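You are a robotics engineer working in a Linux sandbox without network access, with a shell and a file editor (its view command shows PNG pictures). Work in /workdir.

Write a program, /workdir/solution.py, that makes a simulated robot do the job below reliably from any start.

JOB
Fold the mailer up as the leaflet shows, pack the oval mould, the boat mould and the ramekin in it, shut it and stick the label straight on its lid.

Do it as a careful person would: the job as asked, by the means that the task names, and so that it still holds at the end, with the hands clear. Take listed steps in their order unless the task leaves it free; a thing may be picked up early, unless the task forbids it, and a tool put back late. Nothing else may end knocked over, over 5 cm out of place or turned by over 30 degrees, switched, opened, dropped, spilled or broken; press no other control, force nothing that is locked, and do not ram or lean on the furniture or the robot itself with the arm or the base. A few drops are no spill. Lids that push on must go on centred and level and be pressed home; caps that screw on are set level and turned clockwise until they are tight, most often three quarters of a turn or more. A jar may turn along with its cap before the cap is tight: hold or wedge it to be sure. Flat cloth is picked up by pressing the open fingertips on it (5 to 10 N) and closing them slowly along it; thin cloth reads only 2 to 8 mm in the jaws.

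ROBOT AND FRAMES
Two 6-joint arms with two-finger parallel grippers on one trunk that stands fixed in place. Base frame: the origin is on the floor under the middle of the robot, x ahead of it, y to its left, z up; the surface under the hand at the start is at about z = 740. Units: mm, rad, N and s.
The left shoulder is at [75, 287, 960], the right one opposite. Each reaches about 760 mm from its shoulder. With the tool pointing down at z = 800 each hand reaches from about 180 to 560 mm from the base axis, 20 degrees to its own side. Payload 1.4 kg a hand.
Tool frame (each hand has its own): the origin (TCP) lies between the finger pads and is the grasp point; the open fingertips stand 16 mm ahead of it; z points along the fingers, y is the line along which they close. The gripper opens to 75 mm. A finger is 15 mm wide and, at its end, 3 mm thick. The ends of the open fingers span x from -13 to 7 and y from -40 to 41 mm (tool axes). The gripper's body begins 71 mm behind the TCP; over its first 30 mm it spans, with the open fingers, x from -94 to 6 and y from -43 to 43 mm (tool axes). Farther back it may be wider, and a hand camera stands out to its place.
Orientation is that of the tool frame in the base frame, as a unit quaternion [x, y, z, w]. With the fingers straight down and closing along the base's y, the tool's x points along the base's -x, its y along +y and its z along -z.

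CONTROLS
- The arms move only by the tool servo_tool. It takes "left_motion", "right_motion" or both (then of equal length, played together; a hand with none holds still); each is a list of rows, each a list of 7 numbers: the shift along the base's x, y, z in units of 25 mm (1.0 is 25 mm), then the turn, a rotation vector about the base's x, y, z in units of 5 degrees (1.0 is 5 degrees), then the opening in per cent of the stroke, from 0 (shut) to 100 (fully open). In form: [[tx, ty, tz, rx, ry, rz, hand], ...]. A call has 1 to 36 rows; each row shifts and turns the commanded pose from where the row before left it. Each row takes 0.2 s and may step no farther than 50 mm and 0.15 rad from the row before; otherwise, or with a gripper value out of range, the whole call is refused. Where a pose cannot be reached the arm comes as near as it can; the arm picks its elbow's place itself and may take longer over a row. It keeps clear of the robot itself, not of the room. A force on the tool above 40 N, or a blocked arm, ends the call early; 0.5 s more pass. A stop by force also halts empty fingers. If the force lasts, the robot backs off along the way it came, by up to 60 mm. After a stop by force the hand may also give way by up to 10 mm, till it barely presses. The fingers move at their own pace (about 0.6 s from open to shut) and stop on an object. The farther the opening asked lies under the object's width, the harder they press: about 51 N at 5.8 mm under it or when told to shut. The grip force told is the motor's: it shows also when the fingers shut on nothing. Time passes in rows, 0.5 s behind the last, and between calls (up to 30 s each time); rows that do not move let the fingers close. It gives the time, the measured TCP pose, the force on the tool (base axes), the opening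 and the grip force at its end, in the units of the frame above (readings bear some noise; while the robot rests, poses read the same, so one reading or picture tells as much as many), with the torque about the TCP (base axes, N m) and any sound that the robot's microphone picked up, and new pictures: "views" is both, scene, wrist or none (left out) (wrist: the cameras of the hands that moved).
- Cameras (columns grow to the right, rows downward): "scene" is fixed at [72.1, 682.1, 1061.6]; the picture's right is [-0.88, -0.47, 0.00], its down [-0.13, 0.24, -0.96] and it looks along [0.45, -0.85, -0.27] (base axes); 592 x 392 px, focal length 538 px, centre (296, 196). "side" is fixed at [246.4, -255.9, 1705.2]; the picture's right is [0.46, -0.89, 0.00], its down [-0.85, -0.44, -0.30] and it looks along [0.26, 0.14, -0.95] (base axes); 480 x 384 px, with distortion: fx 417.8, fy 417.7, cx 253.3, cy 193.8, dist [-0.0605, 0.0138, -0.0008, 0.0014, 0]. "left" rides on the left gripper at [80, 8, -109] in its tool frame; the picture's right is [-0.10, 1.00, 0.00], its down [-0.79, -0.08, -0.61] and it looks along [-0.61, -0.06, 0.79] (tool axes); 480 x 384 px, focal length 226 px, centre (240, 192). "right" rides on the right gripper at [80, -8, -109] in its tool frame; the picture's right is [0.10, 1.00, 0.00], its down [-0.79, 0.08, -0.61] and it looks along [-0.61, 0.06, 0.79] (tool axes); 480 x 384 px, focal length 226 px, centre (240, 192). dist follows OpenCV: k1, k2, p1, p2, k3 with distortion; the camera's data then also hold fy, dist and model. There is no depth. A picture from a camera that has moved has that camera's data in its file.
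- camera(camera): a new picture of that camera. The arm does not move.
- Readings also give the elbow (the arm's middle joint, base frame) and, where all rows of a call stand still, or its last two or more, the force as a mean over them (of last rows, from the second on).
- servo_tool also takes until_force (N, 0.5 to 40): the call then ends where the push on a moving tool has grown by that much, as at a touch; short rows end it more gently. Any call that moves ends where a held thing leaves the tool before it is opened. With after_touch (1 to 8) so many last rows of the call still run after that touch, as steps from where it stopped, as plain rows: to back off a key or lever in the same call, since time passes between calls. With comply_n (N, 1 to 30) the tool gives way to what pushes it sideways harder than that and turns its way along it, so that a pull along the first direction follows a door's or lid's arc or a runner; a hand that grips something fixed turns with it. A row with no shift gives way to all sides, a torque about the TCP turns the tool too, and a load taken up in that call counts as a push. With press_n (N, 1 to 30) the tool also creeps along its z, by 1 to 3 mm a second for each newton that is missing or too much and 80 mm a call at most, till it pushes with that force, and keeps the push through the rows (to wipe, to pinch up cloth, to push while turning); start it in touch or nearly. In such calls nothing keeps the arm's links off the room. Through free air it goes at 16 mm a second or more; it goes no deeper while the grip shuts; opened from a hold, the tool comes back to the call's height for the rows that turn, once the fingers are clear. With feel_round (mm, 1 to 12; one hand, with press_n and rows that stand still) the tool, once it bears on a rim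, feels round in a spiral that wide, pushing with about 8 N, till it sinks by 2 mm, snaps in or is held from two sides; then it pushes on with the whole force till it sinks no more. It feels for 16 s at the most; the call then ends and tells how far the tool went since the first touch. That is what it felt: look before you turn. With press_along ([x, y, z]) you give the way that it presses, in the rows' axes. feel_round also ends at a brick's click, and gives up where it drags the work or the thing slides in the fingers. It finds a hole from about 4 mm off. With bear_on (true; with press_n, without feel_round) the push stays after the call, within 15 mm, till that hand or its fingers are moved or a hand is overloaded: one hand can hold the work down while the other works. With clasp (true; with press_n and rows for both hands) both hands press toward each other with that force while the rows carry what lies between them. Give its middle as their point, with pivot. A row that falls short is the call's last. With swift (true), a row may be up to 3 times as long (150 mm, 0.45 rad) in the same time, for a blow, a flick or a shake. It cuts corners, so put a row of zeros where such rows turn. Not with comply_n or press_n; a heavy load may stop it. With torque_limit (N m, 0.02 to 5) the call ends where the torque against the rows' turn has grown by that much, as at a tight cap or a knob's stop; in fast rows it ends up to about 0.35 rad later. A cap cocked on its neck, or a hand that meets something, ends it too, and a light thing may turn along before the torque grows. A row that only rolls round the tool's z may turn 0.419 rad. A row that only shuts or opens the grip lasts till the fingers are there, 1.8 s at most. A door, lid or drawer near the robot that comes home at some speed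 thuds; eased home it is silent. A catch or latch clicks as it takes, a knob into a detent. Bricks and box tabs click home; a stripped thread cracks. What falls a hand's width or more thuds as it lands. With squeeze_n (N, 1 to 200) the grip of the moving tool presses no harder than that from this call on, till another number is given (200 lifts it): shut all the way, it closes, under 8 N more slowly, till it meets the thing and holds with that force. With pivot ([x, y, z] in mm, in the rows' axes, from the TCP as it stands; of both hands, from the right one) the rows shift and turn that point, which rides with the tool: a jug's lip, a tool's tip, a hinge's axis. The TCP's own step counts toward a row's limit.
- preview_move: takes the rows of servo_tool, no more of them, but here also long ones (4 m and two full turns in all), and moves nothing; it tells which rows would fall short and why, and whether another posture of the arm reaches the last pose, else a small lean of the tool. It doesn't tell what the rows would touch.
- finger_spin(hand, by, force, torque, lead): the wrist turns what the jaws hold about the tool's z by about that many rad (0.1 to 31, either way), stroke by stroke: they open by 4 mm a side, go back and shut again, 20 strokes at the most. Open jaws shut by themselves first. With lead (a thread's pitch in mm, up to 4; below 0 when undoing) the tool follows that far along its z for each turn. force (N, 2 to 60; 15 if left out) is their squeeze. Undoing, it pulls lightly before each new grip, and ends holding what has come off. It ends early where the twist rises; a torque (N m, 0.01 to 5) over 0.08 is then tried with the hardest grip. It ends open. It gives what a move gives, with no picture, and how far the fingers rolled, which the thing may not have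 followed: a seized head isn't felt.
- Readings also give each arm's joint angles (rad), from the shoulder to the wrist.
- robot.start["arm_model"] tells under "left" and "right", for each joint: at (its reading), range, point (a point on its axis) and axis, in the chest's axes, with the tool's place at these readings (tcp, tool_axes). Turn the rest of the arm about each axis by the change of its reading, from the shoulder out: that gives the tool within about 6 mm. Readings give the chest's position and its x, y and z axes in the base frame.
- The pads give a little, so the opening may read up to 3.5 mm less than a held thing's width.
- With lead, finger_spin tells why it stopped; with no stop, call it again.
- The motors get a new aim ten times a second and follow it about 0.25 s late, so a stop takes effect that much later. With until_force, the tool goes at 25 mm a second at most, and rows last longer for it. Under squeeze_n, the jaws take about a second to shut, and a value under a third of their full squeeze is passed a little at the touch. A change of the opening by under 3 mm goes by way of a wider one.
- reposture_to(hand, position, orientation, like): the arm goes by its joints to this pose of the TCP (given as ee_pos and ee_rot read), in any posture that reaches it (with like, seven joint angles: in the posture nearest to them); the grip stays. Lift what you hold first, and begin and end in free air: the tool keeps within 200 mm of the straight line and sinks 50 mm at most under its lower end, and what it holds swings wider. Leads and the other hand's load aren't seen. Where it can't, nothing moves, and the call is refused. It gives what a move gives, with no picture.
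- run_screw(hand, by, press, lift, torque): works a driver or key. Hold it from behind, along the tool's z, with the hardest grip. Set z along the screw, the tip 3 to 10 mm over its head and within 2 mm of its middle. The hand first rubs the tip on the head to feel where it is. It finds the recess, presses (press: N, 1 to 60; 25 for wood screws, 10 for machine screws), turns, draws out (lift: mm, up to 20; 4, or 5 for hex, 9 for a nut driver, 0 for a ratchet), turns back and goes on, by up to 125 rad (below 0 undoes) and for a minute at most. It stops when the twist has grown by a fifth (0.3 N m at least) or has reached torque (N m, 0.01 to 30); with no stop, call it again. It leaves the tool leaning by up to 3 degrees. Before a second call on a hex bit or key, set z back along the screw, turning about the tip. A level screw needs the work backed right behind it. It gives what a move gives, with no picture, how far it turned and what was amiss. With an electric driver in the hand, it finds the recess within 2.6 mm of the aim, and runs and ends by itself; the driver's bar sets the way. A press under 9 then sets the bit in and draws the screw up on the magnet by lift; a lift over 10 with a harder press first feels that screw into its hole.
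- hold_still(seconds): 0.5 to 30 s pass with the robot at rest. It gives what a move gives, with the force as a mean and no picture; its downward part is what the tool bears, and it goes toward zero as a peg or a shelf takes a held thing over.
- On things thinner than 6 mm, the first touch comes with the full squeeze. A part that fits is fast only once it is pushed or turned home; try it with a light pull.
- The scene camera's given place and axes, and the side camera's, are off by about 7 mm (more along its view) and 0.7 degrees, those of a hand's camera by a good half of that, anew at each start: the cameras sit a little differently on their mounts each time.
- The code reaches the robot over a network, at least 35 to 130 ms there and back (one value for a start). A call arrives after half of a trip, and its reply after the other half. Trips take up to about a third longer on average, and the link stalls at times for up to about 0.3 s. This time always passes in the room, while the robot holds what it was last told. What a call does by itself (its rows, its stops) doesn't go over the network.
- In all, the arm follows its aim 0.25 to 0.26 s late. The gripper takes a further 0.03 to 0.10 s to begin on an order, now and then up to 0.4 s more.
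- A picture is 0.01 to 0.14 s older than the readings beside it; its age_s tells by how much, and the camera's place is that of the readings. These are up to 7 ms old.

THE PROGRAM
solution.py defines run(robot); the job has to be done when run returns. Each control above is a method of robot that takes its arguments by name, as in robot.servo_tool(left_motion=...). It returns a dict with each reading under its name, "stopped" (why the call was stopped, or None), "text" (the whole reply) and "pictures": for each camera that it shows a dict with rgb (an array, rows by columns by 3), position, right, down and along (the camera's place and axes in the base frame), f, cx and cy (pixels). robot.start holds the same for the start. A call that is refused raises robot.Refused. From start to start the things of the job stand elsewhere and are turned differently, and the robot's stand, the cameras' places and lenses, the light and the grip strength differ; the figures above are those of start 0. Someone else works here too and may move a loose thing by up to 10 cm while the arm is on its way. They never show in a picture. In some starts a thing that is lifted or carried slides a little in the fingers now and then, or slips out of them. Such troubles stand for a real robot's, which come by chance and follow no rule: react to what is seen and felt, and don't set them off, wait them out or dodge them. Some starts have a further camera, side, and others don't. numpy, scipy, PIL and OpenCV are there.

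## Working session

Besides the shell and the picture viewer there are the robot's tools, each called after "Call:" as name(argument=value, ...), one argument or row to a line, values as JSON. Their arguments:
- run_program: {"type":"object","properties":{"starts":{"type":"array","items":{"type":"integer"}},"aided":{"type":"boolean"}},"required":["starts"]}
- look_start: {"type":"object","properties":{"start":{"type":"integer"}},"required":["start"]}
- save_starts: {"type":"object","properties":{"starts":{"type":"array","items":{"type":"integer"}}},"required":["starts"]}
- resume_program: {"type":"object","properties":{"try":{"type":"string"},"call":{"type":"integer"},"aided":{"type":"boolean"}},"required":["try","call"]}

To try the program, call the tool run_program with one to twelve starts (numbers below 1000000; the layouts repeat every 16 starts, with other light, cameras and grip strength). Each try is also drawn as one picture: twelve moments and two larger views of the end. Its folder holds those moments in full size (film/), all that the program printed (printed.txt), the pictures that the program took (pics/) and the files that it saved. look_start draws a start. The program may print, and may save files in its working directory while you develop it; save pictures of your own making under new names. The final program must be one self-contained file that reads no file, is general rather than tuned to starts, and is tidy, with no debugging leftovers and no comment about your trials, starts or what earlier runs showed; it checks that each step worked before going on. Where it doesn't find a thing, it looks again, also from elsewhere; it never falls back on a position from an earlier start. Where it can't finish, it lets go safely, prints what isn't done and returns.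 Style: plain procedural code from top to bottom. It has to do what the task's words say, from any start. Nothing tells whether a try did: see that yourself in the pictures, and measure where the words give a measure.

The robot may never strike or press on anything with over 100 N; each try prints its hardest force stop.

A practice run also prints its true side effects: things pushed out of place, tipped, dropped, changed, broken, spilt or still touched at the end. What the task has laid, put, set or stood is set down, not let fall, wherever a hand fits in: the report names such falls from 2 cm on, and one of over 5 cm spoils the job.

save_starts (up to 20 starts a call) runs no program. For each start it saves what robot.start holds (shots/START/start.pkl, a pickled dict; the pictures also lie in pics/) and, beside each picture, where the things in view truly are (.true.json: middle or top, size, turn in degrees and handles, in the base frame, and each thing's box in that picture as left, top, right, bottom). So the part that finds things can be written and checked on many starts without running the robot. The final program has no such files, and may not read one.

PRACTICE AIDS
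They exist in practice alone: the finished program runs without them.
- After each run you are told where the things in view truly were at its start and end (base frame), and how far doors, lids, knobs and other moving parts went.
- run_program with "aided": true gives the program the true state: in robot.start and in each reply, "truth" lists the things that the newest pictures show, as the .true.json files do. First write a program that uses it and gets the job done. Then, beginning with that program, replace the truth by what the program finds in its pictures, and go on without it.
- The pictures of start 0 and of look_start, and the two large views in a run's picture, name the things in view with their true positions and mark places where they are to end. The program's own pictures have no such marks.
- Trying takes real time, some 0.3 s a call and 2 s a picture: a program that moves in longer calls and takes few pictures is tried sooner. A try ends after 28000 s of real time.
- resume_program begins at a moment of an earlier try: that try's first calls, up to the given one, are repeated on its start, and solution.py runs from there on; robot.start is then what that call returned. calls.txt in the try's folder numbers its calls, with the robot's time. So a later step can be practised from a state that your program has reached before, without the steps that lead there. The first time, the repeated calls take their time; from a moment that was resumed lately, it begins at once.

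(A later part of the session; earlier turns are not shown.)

```bash
cd /workdir; ls; wc -l *.py; cat steps.py
```

```text
__pycache__
cal.py
calan.py
calan2.py
calan3.py
core.py
dev.py
devlog.py
exp1.py
exp2.py
exp3.py
exp4.py
exp5.py
exp6.py
exp7.py
exp8.py
kin.py
mk.sh
mkstub.sh
mont.py
mountfit.py
o.sh
ops.py
outl.py
outl2.py
pics
replay.py
runs
shape.py
shots
solution.py
start0
steps.py
t1.py
t2.py
vis.py
viz.py
  151 cal.py
   26 calan.py
   35 calan2.py
   20 calan3.py
  110 core.py
   22 dev.py
   19 devlog.py
   39 exp1.py
   34 exp2.py
   18 exp3.py
    4 exp4.py
   11 exp5.py
   17 exp6.py
   13 exp7.py
    9 exp8.py
   38 kin.py
   17 mont.py
   69 mountfit.py
   79 ops.py
   58 outl.py
   57 outl2.py
   22 replay.py
   21 shape.py
    5 solution.py
  120 steps.py
    9 t1.py
   11 t2.py
  100 vis.py
   97 viz.py
 1231 total
from ops import *
def under(c,r,t,lean,d=16):
    """tip of a pad that leans by lean and carries the edge of a panel of length r, hinged at c and raised by t"""
    if t<90-lean: return np.array([c-r*cs(t)[0],1.5+r*cs(t)[1]])+d*np.array([cs(lean)[1],-cs(lean)[0]])
    return np.array([c-(r-d)*cs(t)[0],1.5+(r-d)*cs(t)[1]])
def prefold(robot):
    a=(18,20,90)
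    both(robot,left=path(L,[key(a,[-125,28,80],75)],-1),right=path(R,[key((5,35,90),[85,30,70])]))
    press(robot,R,(5,35,90),[85,30],18)
    run_keys(robot,L,key(a,[-125,28,30],75),key(a,[-122,28,-15],75),side=-1,step=15,tol=2); P('low',at_box(L,-1))
    def arc(t,N=1.2):
        x,z=under(51.5,160,t,18,np.interp(t,[20,60],[16,24])); c,s=cs(t); return key(a,[x,28,z],max(30,75-t),(N*c,0,N*s*0.3))
    run_keys(robot,L,key(a,[-122,28,-15],75),*[arc(t) for t in np.linspace(0,30,7)],side=-1,step=6); P('arc',at_box(L,-1))
    def held(t,w):
        c,s=cs(t); return key(a,[51.5-103*c-33*cs(72)[0]-1.5,28,1.5+103*s+33*cs(72)[1]],w)
    run_keys(robot,L,*[arc(t) for t in np.linspace(30,62,7)],held(66,25),side=-1,step=10); P('arc',at_box(L,-1))
    run_keys(robot,L,held(66,25),held(66,10),held(66,0),side=-1,still=3); P('pinch',at_box(L,-1),S['r']['left_width'])
    run_keys(robot,R,key((5,35,90),[85,30,15]),key((5,40,90),[100,90,70]),key((5,40,90),[60,150,130]),step=20); P('free')
    run_keys(robot,L,*[held(t,0)-np.r_[0,0,0,(66-t)/66*25,0,0,0,0,0,0] for t in np.linspace(66,0,8)],side=-1,step=12); P('down',at_box(L,-1))
def fold_front(robot):
    press(robot,R,(8,35,0),[22,50],25); P('hold',at_box(R)); sync()
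    def arc(t):
        x,z=under(-51.5,57,t,18,11); c,s=cs(t)
        return key((18,20,90),[x-1.5*s,28,z-1.5*c],np.interp(t,[72,80,120,150],[15,25,25,15]),(s,0,c))
    push(robot,L,[arc(t) for t in (72,72,95,118,132)],3,side=-1,most=4.5); P('front',at_box(L,-1))
    push(robot,L,[arc(t) for t in (132,144,152,158,163,168)],5,side=-1,most=24,grow=2.5,slack=2,log='more')
    free=lambda t:np.r_[arc(t)[:7],0,0,0]
    run_keys(robot,L,*[free(t) for t in (150,130,110,90,70)],key((18,20,90),[-80,28,80],25),mv(HOLD,z=85),side=-1,step=15); P('off')
def lidkey(t):
    c,s=cs(t); dn=7*s+28*max(c,0); r=np.interp(t,[30,145],[176,170])
    return key((np.interp(t,[30,90],[20,0]),np.interp(t,[30,90],[42,45]),np.interp(t,[100,145],[0,30])),[51.5+r*c+dn*s,55,1.5+r*s-dn*c])
def backkey(b,r,N=0):
    c,s=cs(b); d=ramp(r,[50,170],[3,6])
    return key((0,ramp(r,[45,170],[15,45]),ramp(r,[45,170],[45,23])),[51.5+r*c+d*s,ramp(r,[45,170],[35,55]),1.5+r*s-d*c],0,(-N*s*0.5,0,N*c))
HOLD=key((0,40,0),[-20,136,3])
def fold_back(robot):
    press(robot,L,HOLD[:3],HOLD[3:5],25); sync()
    k=lidkey(25); out=np.r_[0,0,0,0,32,12,0,0,0,0]
    run_keys(robot,R,key((8,35,0),[22,50,20]),key((8,35,0),[30,90,70]),key((20,42,0),[170,150,130]),k+out*2,k+out,step=25); P('by',at_box(R))
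    run_keys(robot,R,k+out,k,*[lidkey(t) for t in np.linspace(40,135,10)],step=20); P('lid',at_box(R))
    run_keys(robot,R,lidkey(135),backkey(135,130,1),backkey(135,80,2),backkey(135,45,3.5),step=15); P('slid',at_box(R))
    push(robot,R,[backkey(t,45,1) for t in (135,144,152,158,163,167)],5,most=24,grow=2.5,slack=2,log='more')
    run_keys(robot,R,backkey(160,45),backkey(135,45),backkey(135,80),backkey(135,130),*[lidkey(t) for t in np.linspace(135,80,6)],step=20); P('back')
    run_keys(robot,R,lidkey(80),lidkey(80)+out*2,key((0,45,0),[100,175,120]),step=25); P('off')
def mv(k,x=0,y=0,z=0,w=0): return k+np.r_[0,0,0,x,y,z,w,0,0,0]
GRIP=key((0,35,90),[-51.5,48,30])
def grip_front(robot,h):
    run_keys(robot,h,mv(GRIP,-7,30,55,50),mv(GRIP,-7,0,0,50),step=15,tol=2)
    run_keys(robot,h,mv(GRIP,-7,0,0,50),mv(GRIP,0,0,0,12),GRIP,still=3); P('grip',at_box(h),S['r'][h+'_width'])
def ungrip(robot,h):
    run_keys(robot,h,GRIP,mv(GRIP,-3,0,0,30),mv(GRIP,-3,35,50,30),step=20)
def earkey(sg,e):
    if sg>0:
        p,n=spot('bearL',51.5+ramp(e,[-60,-30,45,90],[24,16,16,22]),84.8+ramp(e,[-60,-30],[33,34]),-ramp(e,[-60,0,60],[14,10,6]),back=ramp(e,[-60,0,90,120,155],[84,88,86,80,76]),bearL=e)
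        att=(ramp(e,[25,55,80,115],[0,20,42,48]),ramp(e,[45,122,150],[45,18,10]),0)
    else:
        p,n=spot('fearL',-51.5-24,84.8+36,-ramp(e,[-60,0,60],[14,9,6]),front=90,fearL=e)
        att=(ramp(e,[0,90,135],[20,12,6]),ramp(e,[0,60],[20,30]),90)
    return key(att,p,0,n*ramp(e,[-30,0,90,140],[0,0.8,1,1.6]))
def free(k): return np.r_[k[:7],0,0,0]
def fold_ears(robot,h,nudge=False):
    for sg,end in((1,165),(-1,155)):
        k=earkey(sg,-62)
        run_keys(robot,h,*([key((0,45,0),[60,165,90]),mv(k,10,55,50),mv(k,10)] if sg>0 else [key((15,35,60),[-30,165,100]),mv(k,z=55)]),k,step=20,tol=2.5); P('at',at_box(h))
        for a,b in((-58,90),(90,end)):
            run_keys(robot,h,*[earkey(sg,e) for e in np.linspace(a,b,9 if b==90 else 6)],step=12); P('ear',b,earkey(sg,b)[3:6],at_box(h))
        run_keys(robot,h,free(earkey(sg,end)),free(earkey(sg,115)),free(earkey(sg,85)),mv(free(earkey(sg,72)),0,15,45),step=15); P('off',W())
        if sg>0 and nudge: nudge_back(robot,h)
def nudge_back(robot,h):
    k=key((0,45,0),[62,55,150])
    run_keys(robot,h,key((15,45,0),[20,165,110]),mv(k,60,100,0),mv(k,60),step=25)
    run_keys(robot,h,mv(k,60),k,step=12,still=2); P('nudge',at_box(h),W())
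    run_keys(robot,h,mv(k,20),mv(k,20,105),step=25)
def anchor(h): S[h]['held']=true_pose(h)
def carry(robot,h,B):
    go(robot,h,B@inv(S['box'])@S[h]['aim'],step=10,rstep=0.04,learn=False); S['box']=B
def rolled(h,a,F=0):
    c=np.array([0,88.2*SIDE[h],0]); Rm=rotv([-np.radians(a)*SIDE[h],0,0]); B=S['box']
    return track(h,[B@pose(Rm,c-Rm@c)@inv(B)@S[h]['held']],step=5,rstep=0.03,still=0)+[(S[h]['held'],S[h]['grip'],np.array([0,0,-F]))]*(F>0)
def sidekey(a):
    c,s=cs(a); r=104; d=np.interp(a,[15,60],[14,6])
    return key((np.interp(a,[20,70],[15,40]),np.interp(a,[45,90],[40,20]),0),[-8,88.2+r*c+d*s,1.5+r*s-d*c],0,(0,-s*0.8,c*0.8))
def overkey(b):
    c,s=cs(b); r=np.interp(b,[0,90],[46,48]); d=np.interp(b,[0,70],[6,1.5]); y=87-r*s+d*c
    return key((40,np.interp(b,[0,75],[20,0]),0),[-8,y,59.6+r*c+d*s],np.interp(b,[30,75],[0,57]),(0,-c*1.8,-s*1.8))
def tuckkey(b):
    c,s=cs(b); r=42; y=81.4-r*c-1.5*s
    return key((40,0,0),[np.interp(b,[0,60],[-8,0]),y,59.6-r*s+1.5*c],np.interp(b,[0,60,90],[96,92,89.7])-y,(0,0,-2*c))
def roll_side(robot,h):
    o=OTHER[h]; a=(20,40,0)
    both(robot,**{h:path(h,[key(a,[0,215,130]),key(a,[0,232,85])]),o:rolled(o,17)}); P('rolled',W())
    run_keys(robot,h,key(a,[0,232,85]),key(a,[0,220,58]),key(a,[0,188,56]),sidekey(42),step=12); P('under',at_box(h))
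    both(robot,**{h:path(h,[sidekey(t) for t in(42,51,60)]),o:rolled(o,0)}); P('60',at_box(h),W())
    run_keys(robot,h,*[sidekey(t) for t in np.linspace(60,90,5)]); P('side',at_box(h),W())
    run_keys(robot,h,*[overkey(t) for t in np.linspace(0,90,10)],side=-1); P('over',overkey(90)[3:6],at_box(h,-1))
    mark('over'+h); S['heard']=[]
    for t0,t1 in((0,60),(60,90)): run_keys(robot,h,*[tuckkey(t) for t in np.linspace(t0,t1,4)],side=-1,step=5); P('tuck',t1,at_box(h,-1),S['r'][h+'_width'],S['heard'])
    k=key((40,0,0),[0,84.8,17.6],7)
    if 'click' not in S['heard']:
        run_keys(robot,h,k,mv(k,z=-8),step=2); P('drag',at_box(h),S['r'][h+'_width'],S['heard'])
    run_keys(robot,h,mv(k,w=18),mv(k,w=18),mv(k,z=65,w=18),mv(k,-20,50,90,18),step=20); P('off',S['heard'])
def sound(): return [l for l in S['r']['text'].split('\n') if not l.startswith(('left_','right_','chest','time_s','left joints','right joints','stops'))]
def swap(robot,h):
    o=OTHER[h]; run_keys(robot,h,mv(GRIP,-7,70,75,50),step=25)
    ungrip(robot,o); run_keys(robot,o,key((15,35,60),[-70,150,100])); sync(); grip_front(robot,h)
def W(): return A('front','back','lid')
def run(robot):
    robot.camera(camera='side')
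    fold_front(robot); mark('front'); fold_back(robot); mark('back'); ears(robot)
def ears2(robot):
    robot.camera(camera='side'); sync(); fold_ears(robot,R,True); mark('ears'); sides(robot)
def ears(robot):
    robot.camera(camera='side'); sync()
    run_keys(robot,R,key((0,45,0),[100,175,120]),key((0,35,60),[-30,150,130]),step=25)
    grip_front(robot,R); run_keys(robot,L,mv(HOLD,z=15),mv(HOLD,-20,20,80)); sync(); carry(robot,R,planar(388,-10,0)); sync(); fold_ears(robot,L); mark('earsL')
    swap(robot,L); sync(); fold_ears(robot,R,True); mark('ears'); sides(robot)
def sides(robot):
    robot.camera(camera='side'); sync()
    anchor(L); roll_side(robot,R); mark('sideR')
    swap(robot,R); sync(); anchor(R); roll_side(robot,L); mark('sideL')
```

```bash
cd /workdir; cat ops.py core.py
```

```text
from cal import *
from dev import P,mark
import dev
def bt(az,tilt,roll,p,pt=TIP): return S['box']@tool(az,tilt,roll,p,pt)
def bv(F): return S['box'][:3,:3]@np.array(F,float)
def where(h,pt=TIP): return at(inv(S['box']),tip(h,pt)).round(1)
def finger(side,w=75): return np.array([1,side*w/2,16.])
def hold(robot,h,az,tilt,roll,p,F=12,grip=0):
    go(robot,h,bt(az,tilt,roll,[p[0],p[1],90]),bt(az,tilt,roll,[p[0],p[1],15]),grip=grip,step=35,tol=2)
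    go(robot,h,bt(az,tilt,roll,[p[0],p[1],4]),step=5,learn=False)
    go(robot,h,F=(0,0,-F),still=3)
def seq(h,items,g=None,step=8,pt=TIP):
    out=[];T0=S[h]['aim']; g=S[h]['grip'] if g is None else g
    for T,F in items:
        out+=[(t,g,np.r_[bv(F),pt]) for t in line(T0,T,step,0.1,pt)]; T0=T
    return out+[out[-1]]
def A(*names):
    t={dev.short(a['name']):a['now'] for a in dev.R[0].known.values() if 'now' in a}
    new={dev.short(a['name']) for a in dev.R[0].last.get('truth') or []}
    return ' '.join(f"{n}{'=' if n in new else '~'}{t.get(n,'?')}" for n in names)
def bl(h,att,p,pt=TIP): return S['box']@lean(h,*att,[p[0],p[1]*SIDE[h],p[2]],pt)
def press(robot,h,att,p,F=18,grip=0,z=3):
    go(robot,h,bl(h,att,[*p,z+40]),bl(h,att,[*p,z+10]),grip=grip,step=35,tol=2.5)
    play(robot,{h:track(h,[bl(h,att,[*p,z])],step=5,still=0)+track(h,[],F=(0,0,-F),still=3,start=bl(h,att,[*p,z]))})
def polar(c,r,a): return c[0]+r*np.cos(np.radians(a)),c[1]+r*np.sin(np.radians(a))
def key(att,p,w=0,F=(0,0,0)): return np.r_[att,p,w,F].astype(float)
def kpose(h,k,side=0):
    s=SIDE[h]; pt=np.array([1,side*s*k[6]/2,16.])
    return S['box']@lean(h,*k[:3],k[3:6]*[1,s,1],pt),k[6],np.r_[bv(k[7:]*[1,s,1]),pt]
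def path(h,keys,side=0,step=8,fast=30,still=1):
    T,w,F=kpose(h,keys[0],side); F0=F if np.any(S[h]['F'][:3]) else np.zeros(3)
    out=[(t,w,F0) for t in line(S[h]['aim'],T,fast,0.13)[:-1]]+[(T,w,F)]
    for a,b in zip(keys,keys[1:]):
        n=int(max(1,np.ceil(np.linalg.norm((b-a)[3:6])/step),np.ceil(np.abs(b-a)[:3].max()/6),np.ceil(abs(b-a)[6]/12),np.ceil(np.abs(b-a)[7:].max()/6)))
        out+=[kpose(h,a+(b-a)*t,side) for t in np.arange(1,n+1)/n]
    return out+out[-1:]*still
def run_keys(robot,h,*keys,views='none',tol=None,**kw):
    play(robot,{h:path(h,keys,**kw)},views)
    if tol: settle(robot,[h],tol)
def cs(a): return np.cos(np.radians(a)),np.sin(np.radians(a))
def press(robot,h,att,p,F=18,w=0,z=3):
    run_keys(robot,h,key(att,[*p,z+45],w),key(att,[*p,z+10],w),step=20,tol=2.5)
    run_keys(robot,h,key(att,[*p,z+10],w),key(att,[*p,z],w),key(att,[*p,z],w,(0,0,-F)),step=5,still=2)
def at_box(h,side=0): return where(h,np.array([1,side*SIDE[h]*S['r'][h+'_width']/2,16.]))*[1,SIDE[h],1]
L,R='left','right'
def true_box():
    a=[a for a in dev.R[0].known.values() if a['name']=='mailer'][0]
    return planar(a['centre'][0],a['centre'][1],a['yaw']+90)
def angles():
    m={'front wall':'front','back wall':'back','lid':'lid','tuck flap':'flap'}
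    for s,t in(('left','L'),('right','R')):
        m.update({f'{s} outer wall':'outer'+t,f'{s} wall top':'top'+t,f'{s} inner wall':'inner'+t,f'{s} front ear':'fear'+t,f'{s} back ear':'bear'+t,f'{s} lid wing':'wing'+t})
    return {m[a['name'][7:]]:a['now'] for a in dev.R[0].known.values() if 'now' in a and a['name'][7:] in m}
def sync():
    if 'G' not in S: S['G']=S['box']@inv(true_box())
    S['box']=S['G']@true_box(); S['ang']={'lid':4,**S.get('ang',{}),**angles()}
def both(robot,views='none',**ks): return play(robot,ks,views)
def yielding(h,p,n):
    T,P_,A_=fk(h,joints(h)); return ((np.cross(A_,p-P_)@n)**2/KP).sum()/1000
def push(robot,h,keys,N,side=0,most=14,slack=4,grow=0,log=None,step=6):
    """follow keys whose last three entries give the way of the load, and adapt the push to how far the tip lags"""
    for a,b in zip(keys,keys[1:]):
        N+=grow
        for _ in range(3):
            k=lambda k:np.r_[k[:7],k[7:]*N]
            play(robot,{h:path(h,[k(a),k(b)],side,step)[1:]}); a=b
            T,_,F=kpose(h,b,side); p=tip(h,F[3:]); lag=(at(T,F[3:])-p)@F[:3]
            if log: P(log,b[3:6],at_box(h,side),'N',round(N,1),'lag',round(lag,1))
            N=np.clip(N+0.9*lag/yielding(h,p,F[:3]),0.1,most)
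            if lag<slack or N==most: break
    return N
def spot(name,x,y,off,**ang):
    """a point beside a panel, given as on the flat blank, and the panel's inward normal"""
    T=frames(ang)[IDX[name]]; return at(T,[x,y,THICK/2+off]),T[:3,2]
def ramp(t,ts,vs): return np.interp(t,ts,vs)
def trace(robot,h,tr,n=2,names=(),side=0):
    for i in range(0,len(tr),n):
        play(robot,{h:tr[i:i+n]}); T,_,F=tr[i:i+n][-1]
        P(' tr',(at(inv(S['box'])@T,F[3:] if len(F)>3 else TIP)*[1,SIDE[h],1]),at_box(h,side),A(*names))
import numpy as np
from kin import *
HANDS=('left','right')
OTHER={'left':'right','right':'left'}
KP=np.array([80,80,80,10,10,10.])
BAND=np.radians([[-0.55,-1.7,-1.5,-1.0,-0.75,-0.85],[0.55,1.6,0.9,1.1,0.65,0.8]])
PLAY=np.radians([0.11,0.1,0.05,0.05,0.07,0.03])
FLEX=np.radians([0,0.13,0.1,0.6,0.7,0.2])
LAG=np.array([0,0,0,0.8,0.8,0.8])
TIP=np.array([1,0,16.])
TABLE=740.
S={}
def mark(name): pass
def sag(h,q):
    T,P,A=fk(h,q)
    c=np.array([(P[1]+P[2])/2,(P[2]+P[3])/2,(P[3]+P[4])/2,P[5],T[:3,3]+T[:3,:3]@[-35,0,-90]]); m=np.array([1.2,0.9,0.45,0.35,0.7])*9.81e-3
    tau=[0]+[A[j]@np.cross(m[j-1:]@(c[j-1:]-P[j]),[0,0,-1]) for j in range(1,6)]
    return FLEX*(tau-np.array([0,7,6,0.3,0,0]))
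def begin(r):
    for h in HANDS:
        q=six(r,h)
        S[h]=dict(q=q,qc=q.copy(),Tc=readpose(r,h),band=BAND.copy(),way=np.zeros(6),off=np.zeros(6),grip=r[h+'_width'],F=np.zeros(3))
        S[h]['aim']=true_pose(h)
    S['r']=r
def joints(h):
    s=S[h]; return s['q']+s['off']+sag(h,s['q'])
def true_pose(h): return fk(h,joints(h))[0]
def at(T,p): return np.asarray(p,float)@T[:3,:3].T+T[:3,3]
def tip(h,pt=TIP): return at(true_pose(h),pt)
def tool(az,tilt,roll,p,pt=TIP):
    R=rotv([0,0,np.radians(az)])@rotv([0,np.radians(180-tilt),0])@rotv([0,0,np.radians(roll)])
    return pose(R,np.array(p,float)-R@pt)
def shifted(T,d): return pose(T[:3,:3],T[:3,3]+d)
def line(T0,T1,step=25,rstep=0.1,pt=TIP):
    a,b=at(T0,pt),at(T1,pt); rv=logr(T1[:3,:3]@T0[:3,:3].T)
    n=int(max(1,np.ceil(np.linalg.norm(b-a)/step),np.ceil(np.linalg.norm(rv)/rstep)))
    out=[]
    for t in np.arange(1,n+1)/n:
        R=rotv(rv*t)@T0[:3,:3]; out.append(pose(R,a+(b-a)*t-R@pt))
    return out
def commands(h,track):
    s=S[h]; q=(s['qd'] if np.any(s['F'][:3]) and 'qd' in s else s['q']).copy(); way=s['way'].copy(); seed=joints(h); out=[]; driven=np.zeros(6,bool); first=q
    for T,g,F in track:
        seed,err=ik(h,T,seed)
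        if err>3: print('unreachable',h,T[:3,3].round(),round(err,1),seed.round(2))
        qd=seed-s['off']; qd=qd-sag(h,qd); d=qd-q; go=np.abs(d)>np.radians([0.06,0.06,0.08,0.12,0.15,0.3])
        way=np.where(go,np.sign(d),way); q=np.where(go,qd,q); driven|=go
        load=np.zeros(6)
        if np.any(F[:3]):
            Tt,P,A=fk(h,seed); load=np.cross(A,at(Tt,F[3:] if len(F)>3 else TIP)-P)@F[:3]/1000/KP
        lead=np.where(way>0,s['band'][1],np.where(way<0,s['band'][0],0))
        out.append((q+lead+load,g,way,q))
    qs=np.array([first]+[o[3] for o in out]); haste=np.r_[LAG*(qs[2:]-qs[:-2])/2,np.zeros((1,6))]
    return [(np.clip(o[0]+d,LO,HI),*o[1:]) for o,d in zip(out,haste)],driven
def take(r):
    S['r']=r; S.setdefault('heard',[]).extend(w for w in('click','thud') if w in r['text'])
    for h in HANDS: S[h]['q']=six(r,h)-PLAY*S[h]['way']
def rows_for(plan,n):
    """rows of servo_tool that lead through the planned joint commands, and the plan's index for each row"""
    last={h:S[h]['Tc'] for h in plan}; rows={h:[] for h in plan}; index=[]
    for k in range(n):
        Ts={h:fk(h,plan[h][k][0])[0] for h in plan}
        ds={h:np.r_[Ts[h][:3,3]-last[h][:3,3],logr(Ts[h][:3,:3]@last[h][:3,:3].T)] for h in plan}
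        m=int(max(max(np.linalg.norm(d[:3])/49,np.linalg.norm(d[3:])/0.148) for d in ds.values()))+1
        for h,d in ds.items():
            rows[h]+=[[*map(float,d[:3]/m/25),*map(float,np.degrees(d[3:])/m/5),float(np.clip(plan[h][k][1]/0.75,0,100))]]*m
        last=Ts; index+=[k]*m
    return rows,index,last
def play(robot,tracks,views='none',learn=True,again=3,**opts):
    n=max(len(t) for t in tracks.values()); tracks={h:t+t[-1:]*(n-len(t)) for h,t in tracks.items()}; plan={}; driven={}
    for h,t in tracks.items(): plan[h],driven[h]=commands(h,t)
    rows,index,last=rows_for(plan,n)
    for a in range(0,len(index),36):
        r=robot.servo_tool(views=views if a+36>=len(index) else 'none',**{h+'_motion':rows[h][a:a+36] for h in plan},**opts)
        for h in plan: S[h]['way']=plan[h][-1][2]; S[h]['grip']=tracks[h][-1][1]
        take(r)
        if r['stopped']:
            print('STOP',r['stopped'][:70])
            idle={h:[(S[h]['aim'],S[h]['grip'],S[h]['F'])] for h in HANDS if h not in plan}
            for h in HANDS: S[h].update(qc=six(r,h),Tc=readpose(r,h),way=np.zeros(6),aim=true_pose(h),F=np.zeros(3))
            if 'left the tool' not in r['stopped'] or not again: return r
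            k=index[min(a+int(r['stopped'].split('row ')[1].split()[0]),len(index)-1)]
            return play(robot,{**idle,**{h:t[k:]+t[-1:] for h,t in tracks.items()}},views,False,again-1,**opts)
        for k in r:
            if 'reach' in k or 'clear' in k: print('NOTE',k,r[k])
    for h in plan:
        s=S[h]; s.update(qc=plan[h][-1][0],qd=plan[h][-1][3],Tc=last[h],aim=tracks[h][-1][0],F=tracks[h][-1][2])
        if learn and not np.any(s['F'][:3]):
            short=np.clip(plan[h][-1][3]-s['q'],-0.01,0.01)
            for j in np.flatnonzero(driven[h]): s['band'][int(s['way'][j]>0),j]+=0.6*short[j]
    return r
def track(h,poses,grip=None,F=(0,0,0),step=25,rstep=0.1,still=1,start=None):
    g=S[h]['grip'] if grip is None else grip; T0=S[h]['aim'] if start is None else start; out=[]
    for T in poses: out+=line(T0,T,step,rstep); T0=T
    return [(T,g,np.array(F,float)) for T in out+[T0]*still]
def miss(h): return tip(h)-at(S[h]['aim'],TIP)
def settle(robot,hands,tol=1.2):
    for i in range(4):
        off=[h for h in hands if np.linalg.norm(miss(h))>tol]
        if not off: break
        play(robot,{h:track(h,[],still=1) for h in off})
def go(robot,h,*poses,views='none',tol=None,learn=True,opts={},**kw):
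    r=play(robot,{h:track(h,poses,**kw)},views,learn,**opts)
    if tol is not None: settle(robot,[h],tol)
    return S['r']
def lean(h,back,out,spin,p,pt=TIP):
    """tool pose with its point pt at p; the wrist leans toward the robot and to the hand's own side, and spin turns the camera from the robot to that side"""
    s=SIDE[h]; k=np.sin(np.radians(spin))**2; turn=lambda *v:rotv(np.radians(v))
    R=turn(0,-back*k,0)@turn(-out*s,0,0)@turn(0,-back*(1-k),0)@turn(0,0,-spin*s)@np.diag([-1.,1,-1])
    return pose(R,np.array(p,float)-R@pt)
```

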